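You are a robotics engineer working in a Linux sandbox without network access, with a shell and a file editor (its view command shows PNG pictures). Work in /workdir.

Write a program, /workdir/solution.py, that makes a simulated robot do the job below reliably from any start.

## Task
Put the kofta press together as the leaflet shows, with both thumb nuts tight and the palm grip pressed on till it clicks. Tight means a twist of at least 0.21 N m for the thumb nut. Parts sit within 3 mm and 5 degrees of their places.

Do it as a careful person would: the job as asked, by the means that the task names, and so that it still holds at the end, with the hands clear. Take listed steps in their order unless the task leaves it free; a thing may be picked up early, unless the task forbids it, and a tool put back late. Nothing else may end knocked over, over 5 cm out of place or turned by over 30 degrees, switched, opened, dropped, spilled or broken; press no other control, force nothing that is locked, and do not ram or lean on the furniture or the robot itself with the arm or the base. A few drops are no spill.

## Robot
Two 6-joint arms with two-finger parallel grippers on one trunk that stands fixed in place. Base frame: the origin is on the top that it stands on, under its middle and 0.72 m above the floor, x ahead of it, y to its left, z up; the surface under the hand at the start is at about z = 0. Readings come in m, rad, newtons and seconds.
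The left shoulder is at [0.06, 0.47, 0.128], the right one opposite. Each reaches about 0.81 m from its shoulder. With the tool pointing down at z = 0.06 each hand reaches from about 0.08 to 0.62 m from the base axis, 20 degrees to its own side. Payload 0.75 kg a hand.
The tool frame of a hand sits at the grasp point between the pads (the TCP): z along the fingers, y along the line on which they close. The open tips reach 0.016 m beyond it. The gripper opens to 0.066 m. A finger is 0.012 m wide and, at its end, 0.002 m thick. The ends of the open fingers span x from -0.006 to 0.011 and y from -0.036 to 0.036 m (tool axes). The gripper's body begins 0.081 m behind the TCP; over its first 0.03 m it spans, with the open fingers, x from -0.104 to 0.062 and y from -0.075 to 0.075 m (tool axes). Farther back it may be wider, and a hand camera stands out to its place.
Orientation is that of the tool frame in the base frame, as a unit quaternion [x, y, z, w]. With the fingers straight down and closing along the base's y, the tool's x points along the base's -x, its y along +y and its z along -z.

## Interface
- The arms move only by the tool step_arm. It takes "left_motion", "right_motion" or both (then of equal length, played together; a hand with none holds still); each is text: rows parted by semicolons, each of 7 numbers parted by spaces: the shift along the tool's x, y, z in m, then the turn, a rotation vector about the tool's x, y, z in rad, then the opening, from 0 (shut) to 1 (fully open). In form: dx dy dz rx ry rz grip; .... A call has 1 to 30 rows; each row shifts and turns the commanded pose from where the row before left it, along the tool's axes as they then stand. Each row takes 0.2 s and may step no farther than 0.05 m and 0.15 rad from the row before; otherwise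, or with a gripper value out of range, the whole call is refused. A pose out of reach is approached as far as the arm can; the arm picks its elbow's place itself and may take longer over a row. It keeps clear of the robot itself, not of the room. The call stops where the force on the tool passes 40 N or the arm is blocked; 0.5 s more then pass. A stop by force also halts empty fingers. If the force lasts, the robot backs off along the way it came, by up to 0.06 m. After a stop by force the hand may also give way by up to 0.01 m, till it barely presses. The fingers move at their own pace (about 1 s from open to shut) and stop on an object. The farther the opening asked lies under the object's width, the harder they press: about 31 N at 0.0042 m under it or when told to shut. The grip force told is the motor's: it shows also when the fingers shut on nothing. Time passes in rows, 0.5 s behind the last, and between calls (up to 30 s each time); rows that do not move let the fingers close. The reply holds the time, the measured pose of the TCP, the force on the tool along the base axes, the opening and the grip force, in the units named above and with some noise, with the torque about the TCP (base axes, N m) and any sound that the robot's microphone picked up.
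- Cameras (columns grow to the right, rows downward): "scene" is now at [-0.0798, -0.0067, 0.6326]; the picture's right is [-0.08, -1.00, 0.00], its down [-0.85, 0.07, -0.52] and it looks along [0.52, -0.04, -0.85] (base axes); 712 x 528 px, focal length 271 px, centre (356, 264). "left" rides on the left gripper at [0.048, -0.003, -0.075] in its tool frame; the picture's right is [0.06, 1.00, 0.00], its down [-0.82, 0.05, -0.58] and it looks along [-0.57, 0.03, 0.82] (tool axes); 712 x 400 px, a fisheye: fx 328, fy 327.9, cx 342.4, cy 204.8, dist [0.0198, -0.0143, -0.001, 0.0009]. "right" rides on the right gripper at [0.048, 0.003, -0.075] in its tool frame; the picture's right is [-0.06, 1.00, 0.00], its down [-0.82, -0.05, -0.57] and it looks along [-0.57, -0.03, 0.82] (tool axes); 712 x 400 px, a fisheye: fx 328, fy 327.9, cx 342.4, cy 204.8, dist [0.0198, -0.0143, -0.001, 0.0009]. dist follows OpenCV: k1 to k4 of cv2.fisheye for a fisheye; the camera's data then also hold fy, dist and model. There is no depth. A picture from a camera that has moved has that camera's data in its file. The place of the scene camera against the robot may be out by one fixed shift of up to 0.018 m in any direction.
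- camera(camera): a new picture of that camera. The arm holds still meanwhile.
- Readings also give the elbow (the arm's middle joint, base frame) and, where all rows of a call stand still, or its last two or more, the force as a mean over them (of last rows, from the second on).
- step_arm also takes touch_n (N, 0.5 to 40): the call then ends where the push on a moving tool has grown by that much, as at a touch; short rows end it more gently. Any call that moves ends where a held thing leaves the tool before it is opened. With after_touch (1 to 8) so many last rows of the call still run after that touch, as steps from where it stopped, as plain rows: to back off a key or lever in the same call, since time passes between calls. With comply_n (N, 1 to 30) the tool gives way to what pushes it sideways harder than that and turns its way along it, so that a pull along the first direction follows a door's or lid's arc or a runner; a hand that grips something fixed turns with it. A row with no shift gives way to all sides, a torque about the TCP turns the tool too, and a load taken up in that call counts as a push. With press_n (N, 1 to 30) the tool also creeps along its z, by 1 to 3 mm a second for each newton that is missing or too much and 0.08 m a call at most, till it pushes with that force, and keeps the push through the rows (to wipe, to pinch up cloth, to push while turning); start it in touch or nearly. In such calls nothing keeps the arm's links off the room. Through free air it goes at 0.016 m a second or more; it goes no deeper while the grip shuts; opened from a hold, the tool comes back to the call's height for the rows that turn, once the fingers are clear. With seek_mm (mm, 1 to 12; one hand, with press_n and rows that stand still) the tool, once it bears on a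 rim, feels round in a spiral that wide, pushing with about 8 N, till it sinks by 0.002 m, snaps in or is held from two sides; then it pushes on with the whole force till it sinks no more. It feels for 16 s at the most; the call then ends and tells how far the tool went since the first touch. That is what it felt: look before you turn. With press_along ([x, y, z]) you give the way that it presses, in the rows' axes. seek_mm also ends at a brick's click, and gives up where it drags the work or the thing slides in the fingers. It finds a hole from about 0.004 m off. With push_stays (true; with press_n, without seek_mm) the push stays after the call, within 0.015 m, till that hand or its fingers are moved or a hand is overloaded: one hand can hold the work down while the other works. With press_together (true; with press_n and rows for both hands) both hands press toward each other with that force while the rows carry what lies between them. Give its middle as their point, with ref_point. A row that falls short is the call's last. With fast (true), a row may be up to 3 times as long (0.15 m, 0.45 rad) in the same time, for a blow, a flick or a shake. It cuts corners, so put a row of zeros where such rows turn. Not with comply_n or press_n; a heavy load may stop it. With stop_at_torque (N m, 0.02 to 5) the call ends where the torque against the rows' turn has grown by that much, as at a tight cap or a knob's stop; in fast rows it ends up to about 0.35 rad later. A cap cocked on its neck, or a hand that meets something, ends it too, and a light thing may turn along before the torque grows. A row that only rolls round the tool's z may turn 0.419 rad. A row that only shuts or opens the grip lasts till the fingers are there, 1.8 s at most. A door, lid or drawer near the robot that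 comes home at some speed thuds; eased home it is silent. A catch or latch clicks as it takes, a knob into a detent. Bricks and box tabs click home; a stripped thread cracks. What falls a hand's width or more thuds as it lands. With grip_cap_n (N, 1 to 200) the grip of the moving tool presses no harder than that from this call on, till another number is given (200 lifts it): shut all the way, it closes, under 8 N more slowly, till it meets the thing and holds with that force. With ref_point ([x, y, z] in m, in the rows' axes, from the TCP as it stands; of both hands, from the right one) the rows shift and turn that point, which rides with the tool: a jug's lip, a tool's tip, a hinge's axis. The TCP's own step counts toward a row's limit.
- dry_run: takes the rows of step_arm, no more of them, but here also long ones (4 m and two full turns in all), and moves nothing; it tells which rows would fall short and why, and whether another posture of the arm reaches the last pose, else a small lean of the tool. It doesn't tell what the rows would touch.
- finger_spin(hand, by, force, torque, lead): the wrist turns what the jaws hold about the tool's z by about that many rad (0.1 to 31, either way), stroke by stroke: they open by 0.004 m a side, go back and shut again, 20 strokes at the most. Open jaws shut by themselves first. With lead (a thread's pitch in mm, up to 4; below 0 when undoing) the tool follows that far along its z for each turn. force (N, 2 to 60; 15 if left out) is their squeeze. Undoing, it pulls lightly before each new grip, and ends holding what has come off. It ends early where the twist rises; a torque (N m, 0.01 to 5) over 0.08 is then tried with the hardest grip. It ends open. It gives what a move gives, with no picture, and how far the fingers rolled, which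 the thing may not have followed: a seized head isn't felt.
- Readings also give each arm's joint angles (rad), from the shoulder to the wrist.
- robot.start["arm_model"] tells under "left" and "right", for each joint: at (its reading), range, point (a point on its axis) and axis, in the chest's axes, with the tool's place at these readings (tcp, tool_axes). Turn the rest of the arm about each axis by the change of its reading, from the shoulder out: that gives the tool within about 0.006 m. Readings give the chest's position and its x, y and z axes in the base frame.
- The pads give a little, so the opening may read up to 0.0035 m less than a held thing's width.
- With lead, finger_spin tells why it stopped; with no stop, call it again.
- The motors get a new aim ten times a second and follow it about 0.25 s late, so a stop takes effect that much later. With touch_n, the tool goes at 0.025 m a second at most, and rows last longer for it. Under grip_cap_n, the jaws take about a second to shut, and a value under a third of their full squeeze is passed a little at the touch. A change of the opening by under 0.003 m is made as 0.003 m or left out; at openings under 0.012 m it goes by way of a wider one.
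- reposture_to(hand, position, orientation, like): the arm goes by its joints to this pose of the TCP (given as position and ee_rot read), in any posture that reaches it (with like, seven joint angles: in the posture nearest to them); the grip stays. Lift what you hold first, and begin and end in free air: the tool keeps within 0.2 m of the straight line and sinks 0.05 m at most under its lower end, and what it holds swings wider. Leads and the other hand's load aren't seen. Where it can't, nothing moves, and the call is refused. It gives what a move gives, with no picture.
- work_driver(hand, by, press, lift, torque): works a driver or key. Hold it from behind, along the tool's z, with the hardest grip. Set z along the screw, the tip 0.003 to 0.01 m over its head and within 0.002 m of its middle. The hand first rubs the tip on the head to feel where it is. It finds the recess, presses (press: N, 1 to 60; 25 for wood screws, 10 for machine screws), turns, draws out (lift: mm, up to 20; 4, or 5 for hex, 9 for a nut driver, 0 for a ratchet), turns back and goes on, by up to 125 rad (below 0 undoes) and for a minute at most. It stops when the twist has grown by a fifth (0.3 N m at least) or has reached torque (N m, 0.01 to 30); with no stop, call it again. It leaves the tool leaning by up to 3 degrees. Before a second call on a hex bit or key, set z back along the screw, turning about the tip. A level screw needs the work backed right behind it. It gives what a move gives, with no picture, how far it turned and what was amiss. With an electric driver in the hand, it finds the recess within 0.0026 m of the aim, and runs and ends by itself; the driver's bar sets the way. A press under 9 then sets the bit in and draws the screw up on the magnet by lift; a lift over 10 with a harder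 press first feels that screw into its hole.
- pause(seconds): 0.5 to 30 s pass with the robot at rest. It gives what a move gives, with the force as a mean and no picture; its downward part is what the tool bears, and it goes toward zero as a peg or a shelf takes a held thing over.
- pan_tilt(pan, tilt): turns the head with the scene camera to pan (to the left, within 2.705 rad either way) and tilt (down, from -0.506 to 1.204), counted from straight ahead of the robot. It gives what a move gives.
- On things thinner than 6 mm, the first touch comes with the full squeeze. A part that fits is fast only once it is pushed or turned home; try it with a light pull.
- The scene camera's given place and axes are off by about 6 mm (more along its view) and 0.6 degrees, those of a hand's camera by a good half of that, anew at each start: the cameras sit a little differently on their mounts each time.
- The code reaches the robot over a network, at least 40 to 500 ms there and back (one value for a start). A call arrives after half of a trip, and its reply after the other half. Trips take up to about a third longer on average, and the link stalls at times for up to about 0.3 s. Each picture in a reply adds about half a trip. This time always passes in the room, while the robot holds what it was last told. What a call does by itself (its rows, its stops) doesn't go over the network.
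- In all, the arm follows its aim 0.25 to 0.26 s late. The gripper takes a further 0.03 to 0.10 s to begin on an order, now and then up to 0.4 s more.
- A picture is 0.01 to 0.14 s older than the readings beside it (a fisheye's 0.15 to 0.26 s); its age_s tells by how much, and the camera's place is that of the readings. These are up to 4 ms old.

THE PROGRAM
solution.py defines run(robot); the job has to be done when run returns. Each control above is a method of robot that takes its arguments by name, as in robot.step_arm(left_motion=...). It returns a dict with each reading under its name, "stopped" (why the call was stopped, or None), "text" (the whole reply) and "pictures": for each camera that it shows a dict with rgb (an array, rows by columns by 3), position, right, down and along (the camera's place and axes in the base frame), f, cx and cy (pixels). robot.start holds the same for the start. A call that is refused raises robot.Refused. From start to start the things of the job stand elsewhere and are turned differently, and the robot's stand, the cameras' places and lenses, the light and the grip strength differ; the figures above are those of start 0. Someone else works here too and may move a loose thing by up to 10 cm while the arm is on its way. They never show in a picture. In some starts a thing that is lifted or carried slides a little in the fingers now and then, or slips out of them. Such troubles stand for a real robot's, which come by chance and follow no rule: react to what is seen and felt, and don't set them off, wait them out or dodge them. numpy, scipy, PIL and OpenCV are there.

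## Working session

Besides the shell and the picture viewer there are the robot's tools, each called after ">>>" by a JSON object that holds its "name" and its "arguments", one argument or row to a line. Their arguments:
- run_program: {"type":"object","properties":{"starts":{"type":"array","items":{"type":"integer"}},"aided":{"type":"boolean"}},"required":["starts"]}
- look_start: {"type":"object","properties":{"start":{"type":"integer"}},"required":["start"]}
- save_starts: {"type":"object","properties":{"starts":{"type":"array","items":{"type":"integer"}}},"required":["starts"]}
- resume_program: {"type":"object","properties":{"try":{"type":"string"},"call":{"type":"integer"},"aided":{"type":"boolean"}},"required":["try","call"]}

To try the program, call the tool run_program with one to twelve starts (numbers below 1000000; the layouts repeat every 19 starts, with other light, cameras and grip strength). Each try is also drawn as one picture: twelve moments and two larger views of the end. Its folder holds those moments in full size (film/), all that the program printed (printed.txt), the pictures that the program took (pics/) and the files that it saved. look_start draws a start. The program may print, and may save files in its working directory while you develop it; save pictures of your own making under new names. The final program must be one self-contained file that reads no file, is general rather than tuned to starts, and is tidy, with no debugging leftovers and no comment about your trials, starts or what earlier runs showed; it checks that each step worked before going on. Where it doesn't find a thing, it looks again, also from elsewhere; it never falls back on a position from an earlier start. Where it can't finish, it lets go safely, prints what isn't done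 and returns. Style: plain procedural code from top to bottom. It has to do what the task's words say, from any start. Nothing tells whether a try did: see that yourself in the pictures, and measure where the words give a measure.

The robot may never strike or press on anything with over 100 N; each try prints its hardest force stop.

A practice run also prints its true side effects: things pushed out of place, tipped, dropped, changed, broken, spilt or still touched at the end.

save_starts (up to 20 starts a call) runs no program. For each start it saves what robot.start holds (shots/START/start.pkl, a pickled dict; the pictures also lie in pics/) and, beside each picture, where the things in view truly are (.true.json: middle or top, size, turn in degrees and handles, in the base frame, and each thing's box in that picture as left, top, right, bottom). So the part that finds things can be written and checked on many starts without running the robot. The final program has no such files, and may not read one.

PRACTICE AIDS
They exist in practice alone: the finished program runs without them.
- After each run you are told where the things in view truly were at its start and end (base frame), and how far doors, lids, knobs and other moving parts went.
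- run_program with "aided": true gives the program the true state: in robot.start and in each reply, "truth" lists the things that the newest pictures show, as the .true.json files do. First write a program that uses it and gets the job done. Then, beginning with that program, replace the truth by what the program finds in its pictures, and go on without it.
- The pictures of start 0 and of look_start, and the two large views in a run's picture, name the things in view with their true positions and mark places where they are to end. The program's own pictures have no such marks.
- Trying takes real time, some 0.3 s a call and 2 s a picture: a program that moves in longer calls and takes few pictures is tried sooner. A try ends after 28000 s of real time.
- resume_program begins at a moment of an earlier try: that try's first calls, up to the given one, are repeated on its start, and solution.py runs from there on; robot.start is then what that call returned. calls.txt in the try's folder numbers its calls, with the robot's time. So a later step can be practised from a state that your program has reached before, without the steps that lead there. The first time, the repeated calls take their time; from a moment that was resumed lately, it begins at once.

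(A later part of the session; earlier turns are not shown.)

```bash
cd /workdir && cat src/g_search.py src/i_locate.py
```

```text
# ---------------------------------------------------------------- finding things

CELL = 2.5 * MM
GROUND = np.stack([*np.mgrid[-0.15:1.1:CELL, -0.85:0.85:CELL], np.zeros((500, 680))], -1)
COLOURS = {  # the logarithms of red over green, blue over green and brightness, less the table's; and their spreads
    "table": ((-0.02, 0.0, 0.0), (0.06, 0.06, 0.17)), "steel": ((0.0, 0.03, -0.5), (0.07, 0.07, 0.22)),
    "red": ((0.86, 0.16, -0.24), (0.14, 0.07, 0.3)), "wood": ((0.39, -0.09, -0.05), (0.06, 0.06, 0.35)),
    "white": ((0.17, 0.19, 0.36), (0.06, 0.06, 0.25)), "black": ((0.14, 0.21, -0.55), (0.06, 0.06, 0.25)),
    "brass": ((0.42, -0.52, -0.3), (0.13, 0.17, 0.45)), "brown": ((0.46, 0.08, -0.2), (0.1, 0.06, 0.3))}
TABLE_HUE = (-0.17, -0.2)
LOOKS = {  # the colour of each thing, and the tilts at which it can come to rest; the largest things first
    "base": ("red", (0,)), "board": ("wood", (0,)), "rest": ("wood", (0,)),
    "cradle": ("white", (0,)), "yoke": ("red", (0,)), "nozzle": ("brass", (0, 57, 180)),
    "guide": ("black", (0, 90, 180)), "piston": ("white", (0, 99.6)), "cup": ("white", (0, 90, 180)),
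    "grip": ("brown", (0, 48, 82, 180)), "nut": ("brass", (0, 90, 180)), "sleeve": ("black", (0, 90)),
    "barrel": ("steel", (0, 90))}
MISTAKEN_FOR = {"barrel": tuple(COLOURS), "grip": ("red", "brass")}
BARREL_MOUTH = tube(25.5, 0, 79, 80)  # the barrel's wall mirrors the table
UPSIDE_DOWN_HANDICAP = {"cup": 0.08, "guide": 0.03, "grip": 0.03, "nut": -0.13}  # offsets how many edges each end shows
TWINS = ("sleeve", "nut")
NAMES = [kind + number for kind in LOOKS for number in ("", " 2")[:1 + (kind in TWINS)]]
ROUGH = 0.01
SHIFTED = np.array([4 * MM, 4 * MM, 0, 0, 0, 3 * DEG])
TIPPED = np.array([5 * MM, 5 * MM, 5 * MM, 6 * DEG, 6 * DEG, 4 * DEG])


def tone_at(view, pixels):
    logs = np.log(cv2.remap(view.image, pixels.astype(np.float32), None, cv2.INTER_LINEAR) + 8)
    return logs @ np.array([[1, 0, 1 / 3], [-1, -1, 1 / 3], [0, 1, 1 / 3]], np.float32)


def colour_maps(view):
    """For each colour, how likely the camera sees it where it looks at each point of the table's plane."""
    if not hasattr(view, "colours"):
        view.eye = eye_pose(view, W.x)
        local = apply(inverse(view.eye), GROUND)
        pixels = project(view, local)
        tone, seen = tone_at(view, pixels), (look_up(view.free, pixels) > 0) & (local[..., 2] > 0.02)
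        middle = seen & (np.abs(GROUND[..., 0] - 0.3) < 0.35) & (np.abs(GROUND[..., 1]) < 0.6)
        green = middle & (tone[..., :2].max(-1) < -0.02)
        tone -= np.median(tone[green], 0) if green.any() else 0
        odds = {colour: (1 + (((tone - np.float32(mean)) / np.float32(spread)) ** 2).sum(-1) / 4) ** -4
                for colour, (mean, spread) in COLOURS.items()}
        total = sum(odds.values()) + 0.001
        view.colours = {colour: odd / total * seen for colour, odd in odds.items()}
        view.colours["steel"] = np.maximum(view.colours["steel"], 0.7 * (seen - view.colours["table"]))
    return view.colours


def fit_coloured(view, name, need):
    """Fits a thing, unless the hue just inside its outline shows that the edges are those of another."""
    share = fit_thing(view, name, need) or 0.0
    if share < need:
        return share
    kind, T = W.things[name].kind, pose_of(name)
    edges = thing_edges(view, kind, T, solids([name]))
    pixels, normals, _ = project_edges(view, inverse(eye_pose(view, W.x)) @ T, edges)
    hues = tone_at(view, (pixels - 3 * normals)[None])[0, edges[3], :2] - TABLE_HUE
    return share * ((np.linalg.norm(hues - COLOURS[LOOKS[kind][0]][0][:2], axis=1) < 0.25).sum() > 0.2 * len(hues))


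def table_top(view):
    """The cells of the ground that belong to the table, or that something on it may hide."""
    bare = cv2.erode((colour_maps(view)["table"] > 0.7).astype(np.uint8), np.ones((9, 9)))
    corners = cv2.boxPoints(cv2.minAreaRect(cv2.findNonZero(bare)))
    return cv2.dilate(cv2.fillConvexPoly(bare, corners.astype(int), 1), np.ones((7, 7)))


def shadow(view, pieces, T):
    """The patch of the ground that the pieces of a thing hide, without its thin rods: the first cell, and a mask."""
    eye, pieces = view.eye[:3, 3], [piece for piece in pieces if piece.half[:2].max() > 6 * MM]
    signs = np.array(list(itertools.product((-1, 1), repeat=3)))
    corners = apply(T, np.vstack([piece.centre + signs * piece.half for piece in pieces]))
    cast = eye + (corners - eye) * eye[2] / (eye[2] - corners[:, 2:]).clip(0.03)
    cells = ((cast - GROUND[0, 0])[:, :2] / CELL).astype(int)
    low = (cells.min(0) - 4).clip(0, np.array(GROUND.shape[:2]) - 2)
    high = np.maximum(cells.max(0) + 5, low + 2)
    patch = GROUND[low[0]:high[0], low[1]:high[1]]
    mask = hidden(eye, patch.reshape(-1, 3) - UP * 2 * MM, [(T, pieces)])
    return low, mask.reshape(patch.shape[:2]).astype(np.uint8)


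def coloured_pieces(kind, T):
    return [BARREL_MOUTH] if kind == "barrel" and lean(T) < 0.1 else SHAPES[kind]


def resting(kind, tilt, yaw):
    """The pose of a thing that rests at a tilt, its middle over the origin."""
    T = turn("z", yaw) @ turn("y", tilt * DEG)
    if SHAPES[kind][0].profile is None:
        return moved(T, -apply(T, middle_of(kind)) * [1, 1, 0])
    r, z = np.vstack([piece.profile for piece in SHAPES[kind] if piece.profile is not None]).T
    lowest = (z * T[2, 2] - r * np.sin(tilt * DEG)).min() if tilt else 0.0
    return moved(T, -apply(T, middle_of(kind)) * [1, 1, 0] - UP * lowest)


def middle_of(kind):
    return SHAPES[kind][0].centre


def turned_over(kind, T):
    """The pose of a round part at T with its ends swapped."""
    return T @ shift(*2 * middle_of(kind)) @ turn("y", np.pi)


def centre_of(name):
    return apply(pose_of(name), middle_of(W.things[name].kind))


def floors_under(kind, point, doubt):
    """The heights of the surfaces that a thing may rest on when its middle is within doubt of point."""
    floors = {0.0}
    for name, height in (("board", 12 * MM), ("base", 16 * MM), ("rest", 16 * MM)):
        if name in W.things and kind in GRASPS:
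            spot = apply(inverse(pose_of(name)), point * [1, 1, 0] + UP * 8 * MM)
            gap = min(piece_distance(piece, spot) for piece in SHAPES[name]) - (40 * MM if kind in BARS else 0)
            floors |= {height} if gap < doubt else set()
            floors -= {0.0} if gap < 10 * MM - doubt and (name == "rest") == (kind in BARS) else set()
    return floors


def lay_on(view, paint, kind, T, reach):
    """Shifts a thing by up to reach cells, to where it covers the most of the paint and least paint lies round it."""
    pieces = coloured_pieces(kind, T)
    low, mask = shadow(view, pieces, T)
    rim = cv2.dilate(mask, np.ones((7, 7))) - cv2.dilate(mask, np.ones((3, 3)))
    template = (mask / (mask.sum() + 10) - 0.6 * rim / (rim.sum() + 10)).astype(np.float32)
    window = cv2.getRectSubPix(paint, tuple(np.add(mask.shape, 2 * reach)[::-1].tolist()),
                               tuple((low + (np.array(mask.shape) - 1) / 2)[::-1].tolist()))
    _, score, _, spot = cv2.minMaxLoc(cv2.matchTemplate(window, template, cv2.TM_CCORR))
    way = (np.array(spot[::-1]) - reach) * CELL * (1 - apply(T, pieces[0].centre)[2] / view.eye[2, 3])
    return score, moved(T, [*way, 0])


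def paint_for(view, name):
    """Where the colour of a thing shows on the table and is not accounted for by another."""
    kind = name.split()[0]
    paint = (colour_maps(view)[LOOKS[kind][0]] * W.table).astype(np.float32)
    for other, thing in W.things.items():
        if other != name and (other == "leaflet" or LOOKS[thing.kind][0] in (LOOKS[kind][0], *MISTAKEN_FOR.get(kind, ()))):
            low, mask = shadow(view, SHAPES[thing.kind], pose_of(other))
            paint[low[0]:low[0] + mask.shape[0], low[1]:low[1] + mask.shape[1]] *= 1 - cv2.dilate(mask, np.ones((5, 5)))
    return paint


def guesses_for(view, name, within):
    """Poses in which a thing would explain a patch of its colour, each with how well it does, the best first."""
    kind, paint = name.split()[0], paint_for(view, name)
    size, tilts = int(SHAPES[kind][0].half.max() / CELL), LOOKS[kind][1]
    blurred, eye, guesses = cv2.blur(paint, (size + 2,) * 2), view.eye[:3, 3], []
    blurred = (blurred - 0.7 * cv2.blur(paint, (5 * size,) * 2)) * within
    for _ in range(2 if size > 30 else 5):
        _, height, _, cell = cv2.minMaxLoc(blurred)
        if height < 0.08:
            break
        cv2.circle(blurred, cell, 2 * size + 4, 0, -1)
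        spot = GROUND[cell[::-1]]
        for tilt in tilts:
            is_round = tilt % 180 == 0 and kind in GRASPS and kind not in BARS
            for floor in floors_under(kind, spot, 0.06):
                poses = [resting(kind, tilt, yaw) for yaw in ([0.0] if is_round else YAWS)]
                over = spot + (eye - spot) * (floor + apply(poses[0], middle_of(kind))[2]) / eye[2]
                laid = [lay_on(view, paint, kind, moved(T, [*over[:2], floor]), size + 12) for T in poses]
                score, T = max(laid, key=lambda guess: guess[0])
                best = max((lay_on(view, paint, kind, moved(T, 0, UP * more * DEG), 4)
                            for more in ([0] if is_round else (-5, 0, 5))), key=lambda guess: guess[0])
                for score, T in laid[:12] if kind == "barrel" else [best]:  # the barrel's colour doesn't tell its turn
                    middle = apply(T, middle_of(kind))
                    misled = sum(other == kind and np.linalg.norm(middle - point) < 0.04 for other, point in W.mirages)
                    if floor in floors_under(kind, middle, 5 * MM) and fixed_gaps(np.r_[middle, 5 * MM]) > 0:
                        guesses.append((score - 0.15 * (tilt != tilts[0]) - 0.12 * misled * (view.camera == "scene"), T))
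    return sorted((guess for guess in guesses if guess[0] > 0.2), key=lambda guess: -guess[0])


def find(view, name, within=True):
    """Looks for a thing where it was, then in all the ways that it can rest. Returns the share of its edges found.

    Where its colour shows but too few of its edges do, it is noted there for a closer look, and the share is ROUGH.
    """
    known = [(0.0, SHIFTED)] if name in W.things else []
    share = best_fit(view, name, known, 0.8)
    if share:
        return share
    laid = guesses_for(view, name, within)[:40 if name == "barrel" else 10]
    colour = laid[0][0] if laid else 0.0
    guesses = [(colour - score, (T, spread_of(5, 0.3, 0.1, 4))) for score, T in laid]
    share = best_fit(view, name, known + guesses, 0.47 if colour > 0.7 else 0.55)
    if not share and colour > 0.3:
        before = W.x, W.P, W.things, W.slot
        T = pose_of(name) if best_fit(view, name, guesses, 0.3) else laid[0][1]
        W.x, W.P, W.things, W.slot = before
        put(name, T, spread_of(8, 0.3, 0.1, 5))
        tie_to(view, name)
        share = ROUGH
    if view.camera in SIDE and name in PARTS and 0 < share < 0.7:
        share = best_fit(view, name, [(0.0, TIPPED)], max(0.72, share + 0.1)) or share
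    return share


def check_rest(view, name):
    """Fits a part that looks much alike from all sides in each way that it can rest there, and keeps the best fit."""
    kind, spot = W.things[name].kind, centre_of(name)

    def handicap(T):
        return UPSIDE_DOWN_HANDICAP[kind] if is_upside_down(T) else 0.03 * is_on_side(T)

    if kind in UPSIDE_DOWN_HANDICAP:
        poses = [shift(*spot[:2], floor) @ resting(kind, tilt, yaw) for floor in floors_under(kind, spot, 5 * MM)
                 for tilt in LOOKS[kind][1] for yaw in (YAWS[::3] if tilt % 180 else [0])]
        guesses = [(handicap(T), (T, spread_of(3, 0.3, 0.1, 12), None, middle_of(kind)[2])) for T in poses]
        best_fit(view, name, [(handicap(pose_of(name)) - 0.01, 0 * SHIFTED)] + guesses, enough=1.0)


def is_gone(view, name):
    """Whether the bare table shows where a thing should be."""
    bare, T = colour_maps(view)["table"], pose_of(name)
    low, mask = shadow(view, coloured_pieces(W.things[name].kind, T), T)
    return (bare[low[0]:low[0] + mask.shape[0], low[1]:low[1] + mask.shape[1]] * mask).sum() > 0.5 * mask.sum() + 1


def around(view, point, radius):
    """The cells of the ground that a thing within radius of point may hide."""
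    eye = eye_pose(view, W.x)[:3, 3]
    scale = eye[2] / max(0.03, eye[2] - point[2])
    return np.linalg.norm(GROUND - eye - (point - eye) * scale, axis=-1) < radius * scale


def find_leaflet(view):
    """Notes the leaflet, which is only in the way, by the near edge of the largest white patch."""
    def outlines(mask):
        return cv2.findContours(mask, cv2.RETR_EXTERNAL, cv2.CHAIN_APPROX_NONE)[0]

    white = cv2.morphologyEx((colour_maps(view)["white"] > 0.3).astype(np.uint8), cv2.MORPH_CLOSE, np.ones((9, 9)))
    white = cv2.morphologyEx(cv2.fillPoly(white, outlines(white), 1), cv2.MORPH_OPEN, np.ones((29, 29)))
    for outline in sorted(outlines(white), key=len)[-1:]:
        columns, rows = cv2.approxPolyDP(cv2.convexHull(outline), 4, True)[:, 0].T
        corners = GROUND[rows, columns]
        a, b = min(zip(corners, np.roll(corners, 1, 0)), key=lambda ends: (ends[0] + ends[1])[0] - abs(ends[0] - ends[1])[1])
        yaw = np.arctan((b - a)[0] / (a - b)[1])
        put("leaflet", shift(*(a + b) / 2) @ turn("z", yaw) @ turn("y", 20 * DEG), spread_of(15, 0, 0, 3))


# ---------------------------------------------------------------- keeping track of things

VIEWS = [(yaw, tilt) for yaw in (0, 40, -40, 80, -80) for tilt in (0, 20, 40, -15)]
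SWEEP = [(0.35, 0), (0.15, 0.2), (0.15, -0.2), (0.35, 0.35), (0.35, -0.35), (0.58, 0), (0.58, 0.35), (0.58, -0.35),
         (0.3, 0.58), (0.3, -0.58)]
COCKED = np.array([(15, 0, 0), (-15, 0, 0), (0, 15, 0), (0, -15, 0), (0, 0, 20), (0, 0, -20)]) * DEG
PLAY = spread_of(0.5, 0.7, 0.3, 0.4)  # of a part in its seat


def scene_view():
    for hand in SIDE:
        park(hand)
    return picture("scene")


def close_view(point, name, skip=0):
    """A picture of a point from close by. Each skip gives another viewpoint."""
    hands = sorted(SIDE, key=lambda hand: abs(distance_from(hand, point) - 0.4))
    first = 4 * skip % len(VIEWS)
    viewpoints = hands, point, (0.22, 0.28, 0.34), VIEWS[first:] + VIEWS[:first]
    return visit(*viewpoints, [name]) or visit(*viewpoints, W.things)


def fit_base(view):
    """Fits the base, which may have been pushed, and the parts that sit in it. Returns their share of edges found."""
    for name in W.fitted:
        put(name, W.things[name].anchor, PLAY, "base")
    shown = {name: thing_edges(view, W.things[name].kind, pose_of(name), solids([name]))[5].sum() + 1e-9
             for name in ["base"] + W.fitted}
    names = [name for name in sorted(shown, key=shown.get, reverse=True)[:4] if shown[name] > 25] or ["base"]

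    def fit_press(view, _, need):
        return np.average([fit_thing(view, name, need) or 0.0 for name in names], weights=[shown[name] for name in names])

    in_view = look_up(view.lit, project(view, apply(inverse(eye_pose(view, W.x)), centre_of("base"))))
    guesses = [(0.0, 0 * SHIFTED)] + [(0.1, SHIFTED)] * int(in_view or sum(shown.values()) > 100)
    return best_fit(view, "base", guesses + [(0.22, 7 * SHIFTED)] * int(in_view), fitter=fit_press)


def review(view, names):
    """Finds again those of the things that are lost or have left their places. Returns whether one is missing."""
    for name in names:
        if name not in W.things or (W.things[name].holder is None and is_gone(view, name)):
            if not find(view, name):
                W.things.pop(name, None)
    return any(name not in W.things for name in names)


def review_table():
    view = scene_view()
    if fit_base(view) < 0.55:
        former = heading(pose_of("base"))
        find(view, "base")
        if abs(wrap(heading(pose_of("base")) - former)) > np.pi / 2:
            W.things["base"].anchor = W.things["base"].anchor @ turn("z", np.pi)
    if "leaflet" not in W.things or is_gone(view, "leaflet"):
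        find_leaflet(view)
    review(view, NAMES[1:])


def locate_base():
    for skip in range(3):
        view = close_view(pose_of("base")[:3, 3] + UP * 0.1, "base", skip)
        if view and fit_base(view) > 0.55:
            return view
        review_table()
    raise Trouble("the base can't be made out")


def find_on_base(view, name, highest=0.2, need=0.6):
    """Looks for a part at its place in the press, on the way down to it, and cocked on a rim.

    Returns the share of its edges found.
    """
    middle, guesses = middle_of(name.split()[0])[2], []
    for place in places_on_base(name)[::len(YAWS)]:
        for height in np.arange(0, min(highest, place.entries[0]) + 5 * MM, 9 * MM):
            guesses.append((0.06 * (height > 0), (moved(place.pose, UP * height), spread_of(1.5, 3, 2, 1), "base", middle)))
        for height, cocked in itertools.product(place.entries, COCKED):
            guesses.append((0.1, (moved(place.pose, UP * height, cocked), spread_of(3, 4, 6, 8), "base", middle)))
    return best_fit(view, name, sorted(guesses, key=lambda guess: guess[0]), need, fitter=fit_coloured)


def sweep_for(name):
    """Looks over the table with the hands' cameras, for a part that the head doesn't see."""
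    for x, y in SWEEP:
        view = close_view(np.array([x, y, 0.06]), name)
        if view and find(view, name) > ROUGH:
            return
        W.things.pop(name, None)


def locate(name):
    """Makes sure from close by of how a part lies, and that the things round it are still there."""
    for attempt in range(4):
        if name not in W.things:
            sweep_for(name) if attempt == 2 else review_table()
        point = centre_of(name) if name in W.things else None
        view = None if point is None else close_view(point, name, attempt)
        if view:
            fit_base(view)
            on_base = W.things[name].holder == "base"
            share = find_on_base(view, name) if on_base else find(view, name, around(view, point, 0.13))
            if share > ROUGH or (share and attempt == 3):
                if not on_base:
                    check_rest(view, name)
                near = [other for other in NAMES[1:] if other in W.things and np.linalg.norm(centre_of(other) - point) < 0.22]
                if review(view, [other for other in near if other != name]):
                    review_table()
                return
            if attempt or not share:
                W.mirages.append((W.things.pop(name).kind, point))
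    raise Trouble(f"the {name} can't be found")
```

```bash
cd /workdir && cat src/j_skills.py src/m_job.py
```

```text
# ---------------------------------------------------------------- picking and setting down

HOLD_SPREAD = np.array([1 * MM, 0.4 * MM, 1 * MM, 0.7 * DEG, 0.8 * DEG, 1.5 * DEG])
SLID_SPREAD = np.array([3 * MM, 0.5 * MM, 4 * MM, 2 * DEG, 6 * DEG, 3 * DEG])
LEAD_STEP = np.array([3 * MM, 3 * MM, 6 * MM, 1 * DEG, 1 * DEG, 1 * DEG])
TIGHT_FITS = {"piston": 45 * MM, "guide": 30 * MM, "yoke": 20 * MM}  # how far the aim may lead to push a part home
NUDGES = np.array([(0, 0, 0), (0, 0, 0), (1, 0, 0), (-1, 0, 0), (0, 1, 0), (0, -1, 0)]) * 1.3 * MM


def check_hold(hand):
    arm = W.arm[hand]
    if abs(arm.opening - width_of(W.things[arm.held].kind)) > 6 * MM:
        raise Trouble(f"the {arm.held} has left the fingers")


def fit_held(view):
    """Measures afresh how a part sits in the fingers, in which it may have slid. Returns its share of edges found."""
    arm = W.arm[view.camera]
    check_hold(view.camera)
    guesses = [(0.0, 0, HOLD_SPREAD), (0.08, 0, SLID_SPREAD), (0.2, 0, 2.5 * SLID_SPREAD)]
    if W.things[arm.held].kind in BARS:
        guesses += [(0.15, spin, SLID_SPREAD) for spin in (-10, 10, -20, 20)]
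    share = best_fit(view, arm.held, [(handicap, (arm.seat @ turn("z", spin * DEG), spread, view.camera, arm.pads))
                                      for handicap, spin, spread in guesses])
    found = local_pose(arm.held, W.x)
    if np.abs(np.r_[(found - arm.seat)[:3, 3], rotation_between(arm.seat, found)] / HOLD_SPREAD).max() > 2.5:
        arm.seat = found
    return share


def look(hand, name=None):
    """Takes a picture with a hand, and fits the base, what the hand holds and the named thing, which has to be there."""
    view, before = picture(hand), pose_of("base")
    if W.arm[hand].held and not fit_held(view) and name:
        raise Trouble(f"the {W.arm[hand].held} can't be made out in the fingers")
    share = fit_base(view)
    if name not in (None, "base"):
        share = best_fit(view, name, [(0.0, 0 * SHIFTED), (0.1, SHIFTED), (0.15, TIPPED)])
    if name and not share:
        raise Trouble(f"the {name} is not where it was")
    if np.abs(pose_of("base") - before)[:3].dot([ROD_X, 0, 0, 1]).max() > 15 * MM:
        raise Trouble("the base has moved")


def close_in(hand, name, hold, width, opening, squeeze=200):
    """Takes the tool to hold in a thing's frame, looking on the way, and shuts the fingers on the given width."""
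    arm = W.arm[hand]
    park(other_hand(hand))
    arm.grip = FULL_OPENING

    def grasp(back=0.0):
        return pose_of(name) @ hold @ shift(z=-back)

    travel(hand, grasp(HOVER))
    loosen(name, spread_of(1.5, 0, 0, 1))
    look(hand, name)
    arm.grip = opening
    for back in (25 * MM, 18 * MM):
        steer(hand, grasp(back))
    look(hand, name)
    for back in (14, 12, 11, 10, 9.5):
        miss = steer(hand, grasp(back * MM))
        if abs(miss[:3] @ grasp()[:3, 1]) < 0.2 * (opening - width):
            break
    for back in (4 * MM, 0):
        steer(hand, grasp(back))
    set_grip(hand, 0, squeeze)
    if abs(arm.opening - width + 1.5 * MM) > 4 * MM:
        raise Trouble(f"the {name} is not between the fingers")


def rise(hand, way):
    """Lifts the tool straight up, as far as the arm reaches."""
    start = tool_pose(hand)
    for up in np.linspace(0, way, int(way / 0.05) + 2)[1:]:
        if reachable(hand, moved(start, UP * up), 0.12) is not None:
            steer(hand, moved(start, UP * up), pace=0.015, learn=0)


def lift_clear(hand):
    """Lifts what a hand holds off the table, or out of the press."""
    T = pose_of(W.arm[hand].held)
    spot = apply(inverse(pose_of("base")), T[:3, 3])
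    in_press = abs(spot[0]) < ROD_X + 0.015 and abs(spot[1]) < 0.015
    rise(hand, max(0.01, PLACES[W.things[W.arm[hand].held].kind][1][0] * MM + 0.02 - T[2, 3]) if in_press else LIFT)


def take_hold(hand, name, hold):
    arm, kind = W.arm[hand], W.things[name].kind
    W.grasp = hand, np.arcsin(hold[2, 0]) * (1 if is_upside_down(pose_of(name)) else -1)
    close_in(hand, name, hold, width_of(kind), wide_for(kind))
    arm.held, arm.pads, arm.came_from = name, (hold @ inverse(PAD))[2, 3], pose_of(name)
    arm.place, arm.tries = None, 0
    local = inverse(tool_pose(hand)) @ pose_of(name)
    arm.seat = moved(local, [0, -apply(local, UP * arm.pads)[1], 0])
    put(name, arm.seat, HOLD_SPREAD, hand, arm.pads)


def pick(hand, name, hold):
    take_hold(hand, name, hold)
    lift_clear(hand)
    look(hand)


def above(hand, place, height):
    """The tool pose that holds a part at a height over its place."""
    return moved(goal_of(place) @ inverse(local_pose(W.arm[hand].held, W.x)), UP * height)


def height_over(hand, place):
    return -miss_of(hand, above(hand, place, 0))[2]


def line_up(hand, place):
    """Brings a part to just above the first opening on its way."""
    entry = place.entries[0]
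    for height in [*np.arange(height_over(hand, place), entry + 12 * MM, -0.04)[1:], entry + 12 * MM, entry + 8 * MM]:
        steer(hand, above(hand, place, height))
    look(hand, place.holder)
    for height in (6, 5, 4, 3.5, 3, 2.5, 2):
        if np.hypot(*steer(hand, above(hand, place, entry + height * MM))[:2]) < 0.7 * MM:
            break
    if place.holder:
        look(hand, place.holder)


def push_down(hand, end, give, force, rims=(), till_click=False):
    """Moves the tool straight down to the pose end. Returns how far above it the tool comes to a halt.

    The arm yields and twists under a push, so its aim leads ever more. Once the tool stands, it leads by up to give,
    but only a little at the end and at the heights rims, where a part may stand on the edge of an opening.
    """
    lead, height = np.zeros(6), np.inf
    while True:
        before, height = height, -miss_of(hand, end)[2]
        nearest = min([abs(height - rim) for rim in rims] + [1.0])
        if height < before - 0.4 * MM:
            most = give + 12 * MM
        else:
            most = 2 * MM if height < HOME else 8 * MM if nearest < RIM else give
        if height < 0.5 * MM or lead[2] < -most or W.arm[hand].force[2] > force or (till_click and W.clicked):
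            return height
        step = 4 * MM if min(nearest, height) < 12 * MM or lead[2] < -3 * MM else 12 * MM
        goal = moved(end, UP * max(height - step, -1.5 * MM))
        steer(hand, moved(goal, lead[:3], lead[3:]), learn=0)
        lead += 0.5 * miss_of(hand, goal).clip(-LEAD_STEP, LEAD_STEP)
        lead[:2] = lead[:2].clip(-4 * MM - 0.3 * abs(lead[2]), 4 * MM + 0.3 * abs(lead[2]))


def lower(hand, place, drop):
    """Lowers a part to drop above its place. Where it stands on a rim or cocks, it is drawn back and lined up again."""
    name, rims = W.arm[hand].held, np.array(place.entries) - drop
    give, force = (TIGHT_FITS.get(W.things[name].kind, 16 * MM), 35) if place.holder else (4 * MM, 16)
    for attempt, nudge in enumerate(NUDGES):
        felt = push_down(hand, moved(above(hand, place, drop), nudge), give, force, rims)
        relax(hand)
        look(hand)
        seen, is_cocked = height_over(hand, place) - drop, lean(pose_of(name)) > 5 * DEG
        if not place.holder or ((felt + seen) / 2 < HOME + attempt * 0.4 * MM and not is_cocked):
            return
        if is_cocked or np.abs(rims - seen).min() < RIM + 1 * MM:
            for up in (6, 5, 4):
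                steer(hand, above(hand, place, drop + seen + up * MM))
                look(hand, place.holder)
    raise Trouble(f"the {name} doesn't go in")


def let_go(hand, place):
    """Opens the fingers, draws the hand off and looks where the part has come to rest."""
    arm = W.arm[hand]
    name, kind = arm.held, W.things[arm.held].kind
    height, clear = height_over(hand, place), rise_over(place, above(hand, place, 0))
    set_grip(hand, wide_for(kind))
    put(name, place.pose, spread_of(1.5, 1, 1, 1), place.holder, arm.pads)
    arm.held = None
    rise(hand, 0.03)
    view = picture(hand)
    fit_base(view)
    if not place.holder:
        fit_thing(view, name)
    elif not (find_on_base(view, name, height, 0.55) or find_on_base(view, name, need=0.62)):
        put(name, moved(place.pose, UP * max(height, 8 * MM)), spread_of(1.5, 3, 2, 1), place.holder, arm.pads)
    rise(hand, max(0.005, clear - height - 0.03))


def set_down(hand, places):
    """Takes what a hand holds to the best of the places and leaves it there."""
    name = W.arm[hand].held
    hold = inverse(local_pose(name, W.x))
    way = next(filter(None, (plan_place(hand, name, hold, places, slack)[1] for slack in (0.0, 0.06, 0.12))), None)
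    if way is None:
        raise Trouble(f"there is no way to set the {name} down")
    place, drop = way
    W.arm[hand].place = place
    if not is_guided(pose_of(name), place):
        loosen("base", SHIFTED / 6)
        travel(hand, above(hand, place, rise_over(place, above(hand, place, 0))))
        look(hand, place.holder)
        line_up(hand, place)
    lower(hand, place, drop)
    let_go(hand, place)


def shove(name):
    """Pushes a part that no hand can take into the open."""
    hand, hold, way = plan_shove(name)
    park(other_hand(hand))
    W.arm[hand].grip = 0.0
    travel(hand, moved(pose_of(name) @ hold, UP * HOVER))
    fit_thing(picture(hand), name)
    for up in (25, 20, 18, 10, 4, 0):
        steer(hand, moved(pose_of(name) @ hold, UP * up * MM))
    for share in (0.3, 0.6, 1.0):
        steer(hand, moved(pose_of(name) @ hold, share * way), pace=0.005, learn=0)
    rise(hand, LIFT)
    put(name, moved(pose_of(name), 0.7 * way), spread_of(8, 0.3, 0.1, 5))


def move_on(name, plan):
    """Takes a part along a plan (hand, hold, places), or pushes it free if there is none."""
    if plan is None:
        return shove(name)
    hand, hold, places = plan
    pick(hand, name, hold)
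    set_down(hand, places)


def put_aside(hand):
    """Stands what a hand holds on a free spot of the table, or lays it back, unless it has got to its place."""
    arm = W.arm[hand]
    look(hand)
    if arm.place and is_guided(pose_of(arm.held), arm.place):
        return let_go(hand, arm.place)
    lift_clear(hand)
    look(hand)
    places = sum(table_spots(arm.held, (hand, hand), rest_tilts(arm.held)[0]), [])
    set_down(hand, places + [on_table(arm.came_from, 5.0)] * int(arm.came_from[2, 3] < 0.06))


def give_up(hand):
    """Lowers what a hand holds straight down till it touches, and leaves it there."""
    arm, start = W.arm[hand], tool_pose(hand)
    push_down(hand, moved(start, -UP * (start[2, 3] - 20 * MM)), 8 * MM, 20)
    relax(hand)
    set_grip(hand, FULL_OPENING)
    del W.things[arm.held]
    arm.held = None


def recover():
    """Gets both hands empty and clear after a step has gone wrong, and looks what has changed."""
    slipped = []
    for hand, arm in W.arm.items():
        relax(hand)
        if arm.held:
            set_grip(hand, 0)
            if abs(arm.opening - width_of(W.things[arm.held].kind)) > 6 * MM:
                slipped.append(arm.held)
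                del W.things[arm.held]
                arm.held = None
            elif arm.tries < 3:
                arm.tries += 1
                put_aside(hand)
            else:
                give_up(hand)
        if arm.grip == 0:
            set_grip(hand, min(FULL_OPENING, arm.opening + 12 * MM))
        if tool_pose(hand)[2, 3] < 0.26:
            rise(hand, 0.04)
    for name in slipped:
        find_on_base(locate_base(), name)
    if "base" in W.things:
        review_table()


# ---------------------------------------------------------------- the job

def calibrate(hand):
    """Learns the errors of an arm by looking at the base and the things round it from several sides."""
    seen = 0
    for yaw, tilt in ((0, 10), (45, 10), (-45, 10), (0, 35)):
        view = visit([hand], pose_of("base")[:3, 3] + UP * 0.05, (0.34, 0.4, 0.46),
                     [(yaw, tilt + more) for more in (0, 10, 20)], W.things)
        if view:
            fit_fingers(view)
            if (fit_thing(view, "base", 0.55) or 0) >= 0.55:
                fit_near_things(view)
                seen += 1
    if seen < 2:
        raise Trouble(f"the {hand} hand doesn't see the base")


def survey():
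    """Finds all things with the head, calibrates the arms on them, and checks each part from close by."""
    start_estimate()
    note(W.robot.pan_tilt(pan=0.0, tilt=1.0))
    view = scene_view()
    W.table = table_top(view)
    find_leaflet(view)
    clearest = find(view, "base")
    if clearest <= ROUGH:
        raise Trouble("the base can't be found")
    review(view, NAMES[1:])
    W.unknown_height = 0.085 if "piston" in W.things else 0.135
    for hand in SIDE:
        calibrate(hand)
    if (fit_thing(scene_view(), "base") or 0) < clearest - 0.2:
        raise Trouble("the base was moved")
    for name in sorted(PARTS, key=lambda name: centre_of(name)[1] if name in W.things else 1.0):
        locate(name)
    W.unknown_height = 0.0


def push_on(name, place):
    """Takes hold of a part that has stuck on its way into its place, and pushes it on."""
    plan = plan_carry(name, [place])
    if not plan:
        raise Trouble(f"no hand can push the {name} on")
    take_hold(plan[1], name, plan[2])
    look(plan[1])
    set_down(plan[1], [place])


def carry(name, places):
    """Takes a part to one of the places, or to the table if no one grasp serves for taking and fitting it."""
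    plan, kind = plan_carry(name, places), W.things[name].kind
    if not plan and kind in ("sleeve", "barrel") and is_on_side(pose_of(name)):  # both ends are alike
        put(name, turned_over(kind, pose_of(name)), spread_of(2, 0.3, 0.1, 2))
        plan = plan_carry(name, places)
    move_on(name, (*plan[1:], places) if plan else plan_relay(name, places))


def assemble(name):
    """Brings a part to its place, and sees that it sits there."""
    for attempt in range(6):
        bring_base()
        if not is_seated(name):
            locate(name)
        if is_seated(name, (3 + 0.4 * attempt) * MM):
            kind = W.things[name].kind
            W.fitted += [name] * (kind not in ("nut", "grip"))
            return put(name, shift(W.things[name].anchor[0, 3], 0, PLACES[kind][0] * MM), spread_of(1, 1, 0.5, 0.5), "base")
        T, places = pose_of(name), places_on_base(name)
        entered = [place for place in places if is_guided(T, place)]
        if entered:
            push_on(name, min(entered, key=lambda place: np.linalg.norm(rotation_between(goal_of(place), T))))
        else:
            carry(name, places)
    raise Trouble(f"the {name} isn't in its place")


def click_grip():
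    """Presses on the top of the palm grip with shut fingers, till it clicks."""
    def touch(hand, yaw, tilt):
        top = apply(pose_of("grip"), UP * 27 * MM)
        return shift(*top) @ pointing(outward(hand, top) + yaw, tilt) @ TIP

    assemble("grip")
    if W.clicked:
        return
    ways = [cheapest(hand, [(2 * tilt, lowering(touch(hand, yaw, tilt), HOVER), (hand, yaw, tilt))
                            for yaw in YAWS for tilt in TILTS[:4]], 0, obstacles(["grip"])) for hand in SIDE]
    way = min(ways, key=lambda way: way[0])[1]
    if way is None:
        raise Trouble("no hand can press on the palm grip")
    hand = way[0]
    park(other_hand(hand))
    W.arm[hand].grip = FULL_OPENING
    travel(hand, moved(touch(*way), UP * HOVER))
    look(hand, "grip")
    set_grip(hand, 0)
    for up in (20, 10, 6):
        steer(hand, moved(touch(*way), UP * up * MM))
    push_down(hand, moved(touch(*way), -UP * 10 * MM), 80 * MM, 35, till_click=True)
    relax(hand)
    rise(hand, HOVER)
    if not W.clicked:
        raise Trouble("the palm grip hasn't clicked")


def succeeds(step, *arguments, tries=6):
    """Tries a step several times, getting clear in between and avoiding the grasps that have failed."""
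    for _ in range(tries):
        W.grasp = None
        try:
            step(*arguments)
            return True
        except (Trouble, W.robot.Refused) as trouble:
            print(f"Trouble: {trouble}")
            if step is not recover:
                W.failed += [W.grasp] if W.grasp else []
                succeeds(recover, tries=6)
    return False


def run(robot):
    begin(robot)
    steps = [("finding the parts", survey)] + [(f"fitting the {name}", assemble, name) for name in PARTS[:-1]]
    steps += [("tightening the nuts", fasten), ("pressing on the palm grip", click_grip)]
    while steps and succeeds(*steps[0][1:]):
        del steps[0]
        W.failed, W.mirages, W.clicked = [], [], False
    for hand in SIDE:
        succeeds(park, hand, tries=2)
    print("Not done: " + ", ".join(step[0] for step in steps) if steps else "The press is assembled.")
```

```bash
cd /workdir && cat src/h_plans.py; cat t38.py
```

```text
# ---------------------------------------------------------------- choosing grasps

GRASPS = {  # the width of each part where it is taken, and the heights on it where the pads may lie
    "cup": (50, (14, 17)), "sleeve": (20, (42, 34)), "cradle": (63, (4, 7)), "nozzle": (59, (37, 40)),
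    "barrel": (51, (68,)), "piston": (10, (93, 60)), "guide": (56, (12, 14)), "yoke": (36, (7, 8.5)),
    "nut": (30, (9.5, 12)), "grip": (38, (17, 20))}
PLACES = {  # in the leaflet's order: how high each part comes to rest, and the heights where it meets an opening
    "cup": (16, (22,)), "sleeve": (16, (193,)), "cradle": (66, (193,)), "nozzle": (46, (74,)), "barrel": (78, (90,)),
    "piston": (78, (158,)), "guide": (151, (210, 198)), "yoke": (168, (210, 198, 193)), "nut": (184, (193,)),
    "grip": (199, (210,))}
PARTS = [name for kind in PLACES for name in NAMES if name.split()[0] == kind]
BARS = {"cradle": 3, "yoke": 1}  # by how many steps of YAWS the fingers may be askew before they meet the arms
TALL = ("barrel", "piston")  # held so high that the hand's camera has to look down to see the base
HOME, RIM = 2.2 * MM, 3.3 * MM  # how near to its place, or to an opening, a part is taken to rest on it
YAWS = np.arange(24) * 15 * DEG
TILTS = np.array([0, 10, 20, 30, 40, 50, 56, 62, -10, -20, -40, -50]) * DEG
HOVER, LIFT, SHOVE = 35 * MM, 45 * MM, 45 * MM
PAD = shift(-3.5 * MM, 0, -10 * MM)  # from the middle of the pads to the TCP
TIP = shift(-4 * MM, 0, -16 * MM)  # from the ends of the shut fingers to the TCP


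def width_of(kind):
    return GRASPS[kind][0] * MM


def wide_for(kind):
    return min(FULL_OPENING, width_of(kind) + 16 * MM)


def strain(q):
    """How awkward a posture is."""
    return 1.5 * max(0, 1 - q[2]) + max(0, q[2] - 2.3) + 0.15 * abs(q[3]) + 0.06 * abs(q[5]) + max(0, 0.6 - q[4])


def doubt_of(hand, tilt):
    """The cost of a grasp for being like those that have failed at this step."""
    return 0.6 * sum(np.exp(-abs(tilt - tried) / 0.3) for other, tried in W.failed if other == hand)


def cheapest(hand, options, opening, things, slack=0.0):
    """Of options (cost, tool poses, result), the cost and result of the best that the arm can pass through freely."""
    ranked = []
    for cost, poses, result in options:
        qs = list(itertools.takewhile(lambda q: q is not None, (reachable(hand, T, slack) for T in poses)))
        if len(qs) == len(poses) and np.ptp(qs, axis=0).max() < 1.5:
            ranked.append((cost + max(map(strain, qs)), qs, result))
    balls, best = hand_balls(opening), (np.inf, None)
    least = np.where(np.r_[balls[:, 2] > 0, [False] * 7], 0.3 * MM, 4 * MM) - 0.02 * slack
    for cost, qs, result in sorted(ranked, key=lambda option: option[0]):
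        if cost >= best[0]:
            break
        world = np.array([arm_balls(hand, q, balls) for q in qs])
        if (np.minimum(gaps(world, things), world[..., 2] - world[..., 3]) > least).all() and (
                fixed_gaps(world) > 0.01).all():
            free = gaps(world + [0, 0, 15 * MM, 0], things).min()
            best = min(best, (cost + max(0, 1 - free / (15 * MM)), result), key=lambda option: option[0])
    return best


def fits_hand(kind, hold):
    """Whether the open hand goes round a part with the tool at hold in the part's frame."""
    return gaps(carried(hand_balls(wide_for(kind)), hold), [(np.eye(4), kind)]).min() > 0.5 * MM


def lowering(T, rise, drop=0.0):
    """The poses on the straight way down to drop above T, from rise above it."""
    return [moved(T, UP * up) for up in np.linspace(rise, drop, int((rise - drop) / 0.02) + 2)]


def rise_over(place, seated):
    """How far above its seat the tool begins to lower a part."""
    rise = place.entries[0] + 20 * MM
    return max(rise, ROD_TOP + 36 * MM - seated[2, 3]) if place.holder else rise


def is_on_side(T):
    return 35 * DEG < lean(T) < 135 * DEG


def is_upside_down(T):
    return lean(T) >= 135 * DEG


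def on_table(T, cost=0.0):
    return SimpleNamespace(holder=None, pose=T, cost=cost, entries=[0.0])


def goal_of(place):
    return pose_of(place.holder) @ place.pose if place.holder else place.pose


def places_on_base(name):
    """The place of a part in the press, in each way that it may be turned."""
    kind = name.split()[0]
    z, entries = PLACES[kind]
    taken = [thing.anchor[0, 3] for other, thing in W.things.items() if other != name and thing.kind == kind and thing.holder]
    return [SimpleNamespace(holder="base", pose=shift(x, 0, z * MM) @ turn("z", spin), cost=0.0,
                            entries=[(entry - z) * MM for entry in entries])
            for x in ((-ROD_X, ROD_X) if kind in TWINS else (0.0,)) if x not in taken
            for spin in ((0, np.pi) if kind in BARS else YAWS)]


def is_seated(name, leeway=3 * MM):
    if name not in W.things or W.things[name].holder != "base":
        return False
    T = local_pose(name, W.x)
    return T[2, 3] < PLACES[W.things[name].kind][0] * MM + leeway and lean(T) < 4 * DEG


def is_guided(T, place):
    """Whether a part at T has entered the first opening on the way to a place, or is there."""
    way = (T - goal_of(place))[:3, 3]
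    return np.hypot(*way[:2]) < 6 * MM and way[2] < max(place.entries[0] - RIM, HOME) and lean(inverse(T) @ goal_of(place)) < 0.2


def plan_place(hand, name, hold, places, slack=0.0):
    """The best way to set a part down with the tool at hold in its frame: (cost, (place, drop))."""
    kind, options = W.things[name].kind, []
    if is_on_side(places[0].pose):  # it is rolled so that the fingers close level
        spin = np.arctan2(hold[0, 1], hold[1, 1])
        places = [on_table(place.pose @ turn("z", spin + more), place.cost) for place in places for more in (0, np.pi)]
    for place in places:
        seated = goal_of(place) @ hold
        downward = -(seated @ nominal_mount(hand))[2, 2] if place.holder else 1.0  # how well the camera faces the base
        if kind in TALL and downward < 0.52 - slack:
            continue
        drops = (0, 20, 35, 48) if kind == "sleeve" and place.holder else (0, 7, 14) if slack > 0.1 else (0,)
        for drop in np.array(drops) * MM:
            options.append((place.cost + 15 * drop + 8 * max(0, 0.25 - downward),
                            lowering(seated, rise_over(place, seated), drop), (place, drop)))
    return cheapest(hand, options, wide_for(kind), obstacles([name]), slack)


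def plan_pick(hand, name, holds, slack=0.0):
    """The best of the holds to take a part with: (cost, hold)."""
    T, kind = pose_of(name), W.things[name].kind
    options = [(3 * max(0, abs((T @ hold)[2, 1]) - 0.05), [T @ hold @ shift(z=-HOVER), T @ hold @ shift(z=-HOVER / 2), T @ hold,
                                                           moved(T @ hold, UP * LIFT)], hold) for hold in holds]
    return cheapest(hand, options, wide_for(kind), obstacles([name]), slack)


def plan_carry(name, places, hands=SIDE, slack=0.0):
    """The best way for one hand to take a part to one of the places: (cost, hand, hold), or None."""
    kind, T, best = W.things[name].kind, pose_of(name), None
    upper_end, heights = (turned_over(kind, np.eye(4)), (11, 13)) if is_upside_down(T) else (np.eye(4), GRASPS[kind][1])
    tilts = np.outer(lean(T) + np.array([0, -0.35, 0.35]), (1, -1)).ravel() if is_on_side(T) and is_on_side(places[0].pose) else TILTS
    for hand, tilt, (rank, height) in itertools.product(hands, tilts, enumerate(heights)):
        start = 0.5 * abs(tilt) + 0.4 * rank + doubt_of(hand, tilt)
        holds = [upper_end @ shift(z=height * MM) @ pointing(yaw, tilt) @ PAD for yaw in YAWS]
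        for alike in [holds[k % 12::12] for k in range(-BARS[kind], BARS[kind] + 1)] if kind in BARS else [holds]:
            if (best and start >= best[0]) or not fits_hand(kind, alike[0]):
                continue
            cost, hold = plan_pick(hand, name, alike, slack)
            if hold is not None and not (best and start + cost >= best[0]):
                cost += start + plan_place(hand, name, hold, places)[0]
                if cost < (best[0] if best else np.inf):
                    best = cost, hand, hold
    return best


def distance_from(hand, points):
    return np.linalg.norm((np.asarray(points) - shoulder(hand))[..., :2], axis=-1)


def table_spots(name, hands, tilt, keep_off=()):
    """A few free spots on the table where one hand can rest a part and one take it again, each as a list of places."""
    kind, things, found = W.things[name].kind, obstacles([name]) + list(keep_off), []
    spots = np.array([(x, y, 0.02, width_of(kind) / 2) for x in np.arange(0.1, 0.56, 0.02) for y in np.arange(-0.44, 0.45, 0.02)])
    free = np.minimum(gaps(spots, things), fixed_gaps(spots) - 0.03)
    cost = 20 * (0.07 - free).clip(0) + np.where(free < 0.02, np.inf, 0)
    cost += 2 * (np.linalg.norm(spots[:, :2] - pose_of(name)[:2, 3], axis=1) < 0.05)
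    for hand, weight in zip(hands, (2, 4)):
        way = distance_from(hand, spots[:, :3])
        cost += weight * (np.abs(way - 0.4) - 0.08).clip(0) + np.where(way > 0.72, np.inf, 0)
    while len(found) < 5 and cost.min() < np.inf:
        spot = spots[cost.argmin(), :2]
        poses = [shift(*spot) @ resting(kind, tilt, yaw) for yaw in YAWS]
        balls = np.array([carried(part_balls(kind), T) for T in poses])
        clear = np.minimum(gaps(balls, things), fixed_gaps(balls)).min(1) > 12 * MM
        if clear.any():
            found.append([on_table(T, 0.5 * cost.min()) for T in itertools.compress(poses, clear)])
        cost[np.linalg.norm(spots[:, :2] - spot, axis=1) < (0.06 if clear.any() else 0.01)] = np.inf
    return found


def rest_tilts(name):
    """The tilts at which a part may be put on the table next, the best first. It takes two goes to turn it over."""
    T = pose_of(name)
    return (90,) if is_upside_down(T) else (0, LOOKS[W.things[name].kind][1][1]) if is_on_side(T) else (0,)


def plan_relay(name, places, keep_off=()):
    """The best first leg for a part, to a spot on the table from where it gets to the places: (hand, hold, spot) or None."""
    thing, error, best = W.things[name], W.x[W.slot[name]], (np.inf, None)
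    pairs = sorted(itertools.product(SIDE, SIDE), key=lambda hands: distance_from(hands[0], pose_of(name)[:3, 3])
                   + distance_from(hands[1], goal_of(places[0])[:3, 3]))
    for tilt in rest_tilts(name):
        for first, second in pairs:
            for spot in table_spots(name, (first, second), tilt, keep_off):
                leg = plan_carry(name, spot, [first]) if best[0] > 2 else None
                if leg and leg[0] < best[0]:
                    there = plan_place(first, name, leg[2], spot)[1][0].pose
                    W.things[name] = SimpleNamespace(kind=thing.kind, anchor=moved(there, -error[:3], -error[3:]), holder=None)
                    onward = plan_carry(name, places, [second], -0.03)
                    W.things[name] = thing
                    cost = leg[0] + (onward[0] if onward else 5 + 10 * distance_from(second, there[:3, 3]))
                    best = min(best, (cost, (first, leg[2], spot)), key=lambda option: option[0])
        if best[1]:
            break
    return best[1]


def plan_shove(name):
    """The best way to push a part out of a tight spot with shut fingers: (hand, hold, way)."""
    T, kind, things, fist = pose_of(name), W.things[name].kind, obstacles([name]), hand_balls(0.0)
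    balls, pushes, options = carried(part_balls(kind), T), [], []
    middle, floor, top = balls[:, :3].mean(0), (balls[:, 2] - balls[:, 3]).min(), (balls[:, 2] + balls[:, 3]).max()
    for yaw in YAWS:
        way = SHOVE * turn("z", yaw)[:3, 0]
        swept = balls + np.linspace(0, 1, 7)[:, None, None] * np.r_[way, 0]
        free = np.minimum(gaps(swept, things), fixed_gaps(swept)).min(1)
        cost = 25 * max(0, 0.04 - free[-1]) + 200 * max(0, min(0, free[0]) - free.min())
        pushes.append((cost + 8 * np.linalg.norm((middle + way)[:2] - (0.35, 0)), way))
    for cost, way in sorted(pushes, key=lambda push: push[0])[:8]:
        across = unit(np.cross(UP, way))
        for side, height in itertools.product((0, -0.3, 0.3), (4 * MM, min(top - floor - 3 * MM, 17 * MM))):
            start = np.r_[middle[:2], floor + height] + side * np.ptp(balls[:, :3] @ across) * across
            ray = start + np.outer(np.arange(-0.13, 0, MM), unit(way))
            behind = ray[np.argmax(gaps(np.c_[ray, np.full(len(ray), 3 * MM)], [(T, kind)]) < 0)]
            for yaw, tilt in itertools.product(YAWS[::2], np.array([0, 25, -25, 50]) * DEG):
                tools = (shift(*behind - back * MM * unit(way)) @ pointing(yaw, tilt) @ TIP for back in (1, 4, 9, 15))
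                tool = next((tool for tool in tools if gaps(carried(fist, tool), [(T, kind)]).min() > 0), None)
                if tool is not None:
                    options.append((cost + abs(side) + 20 * height + 0.5 * abs(tilt),
                                    [*lowering(tool, HOVER), moved(tool, way / 2), moved(tool, way)], (inverse(T) @ tool, way)))
    cost, push, hand = min(((*cheapest(hand, options, 0.0, things), hand) for hand in SIDE), key=lambda best: best[0])
    if push is None:
        raise Trouble(f"no hand can take the {name}")
    return hand, *push


"""shove plans, and on-base searches after drops"""
import sys,time,numpy as np
from lib import *
g=load(); W=g['W']; globals().update({k:v for k,v in g.items() if k[0]!='_'})
if sys.argv[1]=='shove':
  for run,n,name in (('023_start43',66,'sleeve 2'),('023_start40',150,'yoke')):
    v,s=restore(g,run,n); fit_thing(v,name); t=time.process_time(); hand,hold,way=plan_shove(name); T=pose_of(name)@hold
    print(run,hand,'centre',np.round(centre_of(name),3),'tip',np.round((T@inverse(TIP))[:3,3],3),'z',np.round(T[:3,2],2),'y',np.round(T[:3,1],2),'way',np.round(way,3),'cpu %.1f'%(time.process_time()-t))
    put(name,moved(pose_of(name),0.7*way),spread_of(1,1,1,1)); p=places_on_base(name); print('  then',bool(plan_carry(name,p)),bool(plan_relay(name,p)))
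else:
  out=[]
  for i,s in enumerate(shots('drops')):
    if s['what']=='base':
        v,s=restore(g,'drops',i+1); name=s['lost']; W.things.pop(name,None); fit_base(v); sh=find_on_base(v,name)
        if sh: out.append(f"{s['run']}:{s['n']} {name} {sh:.2f} {np.round(centre_of(name),3)} {[t['centre'] for t in s['truth'] if KIND[t['name']]==name.split()[0]]}")
  print('\n'.join(out))
```

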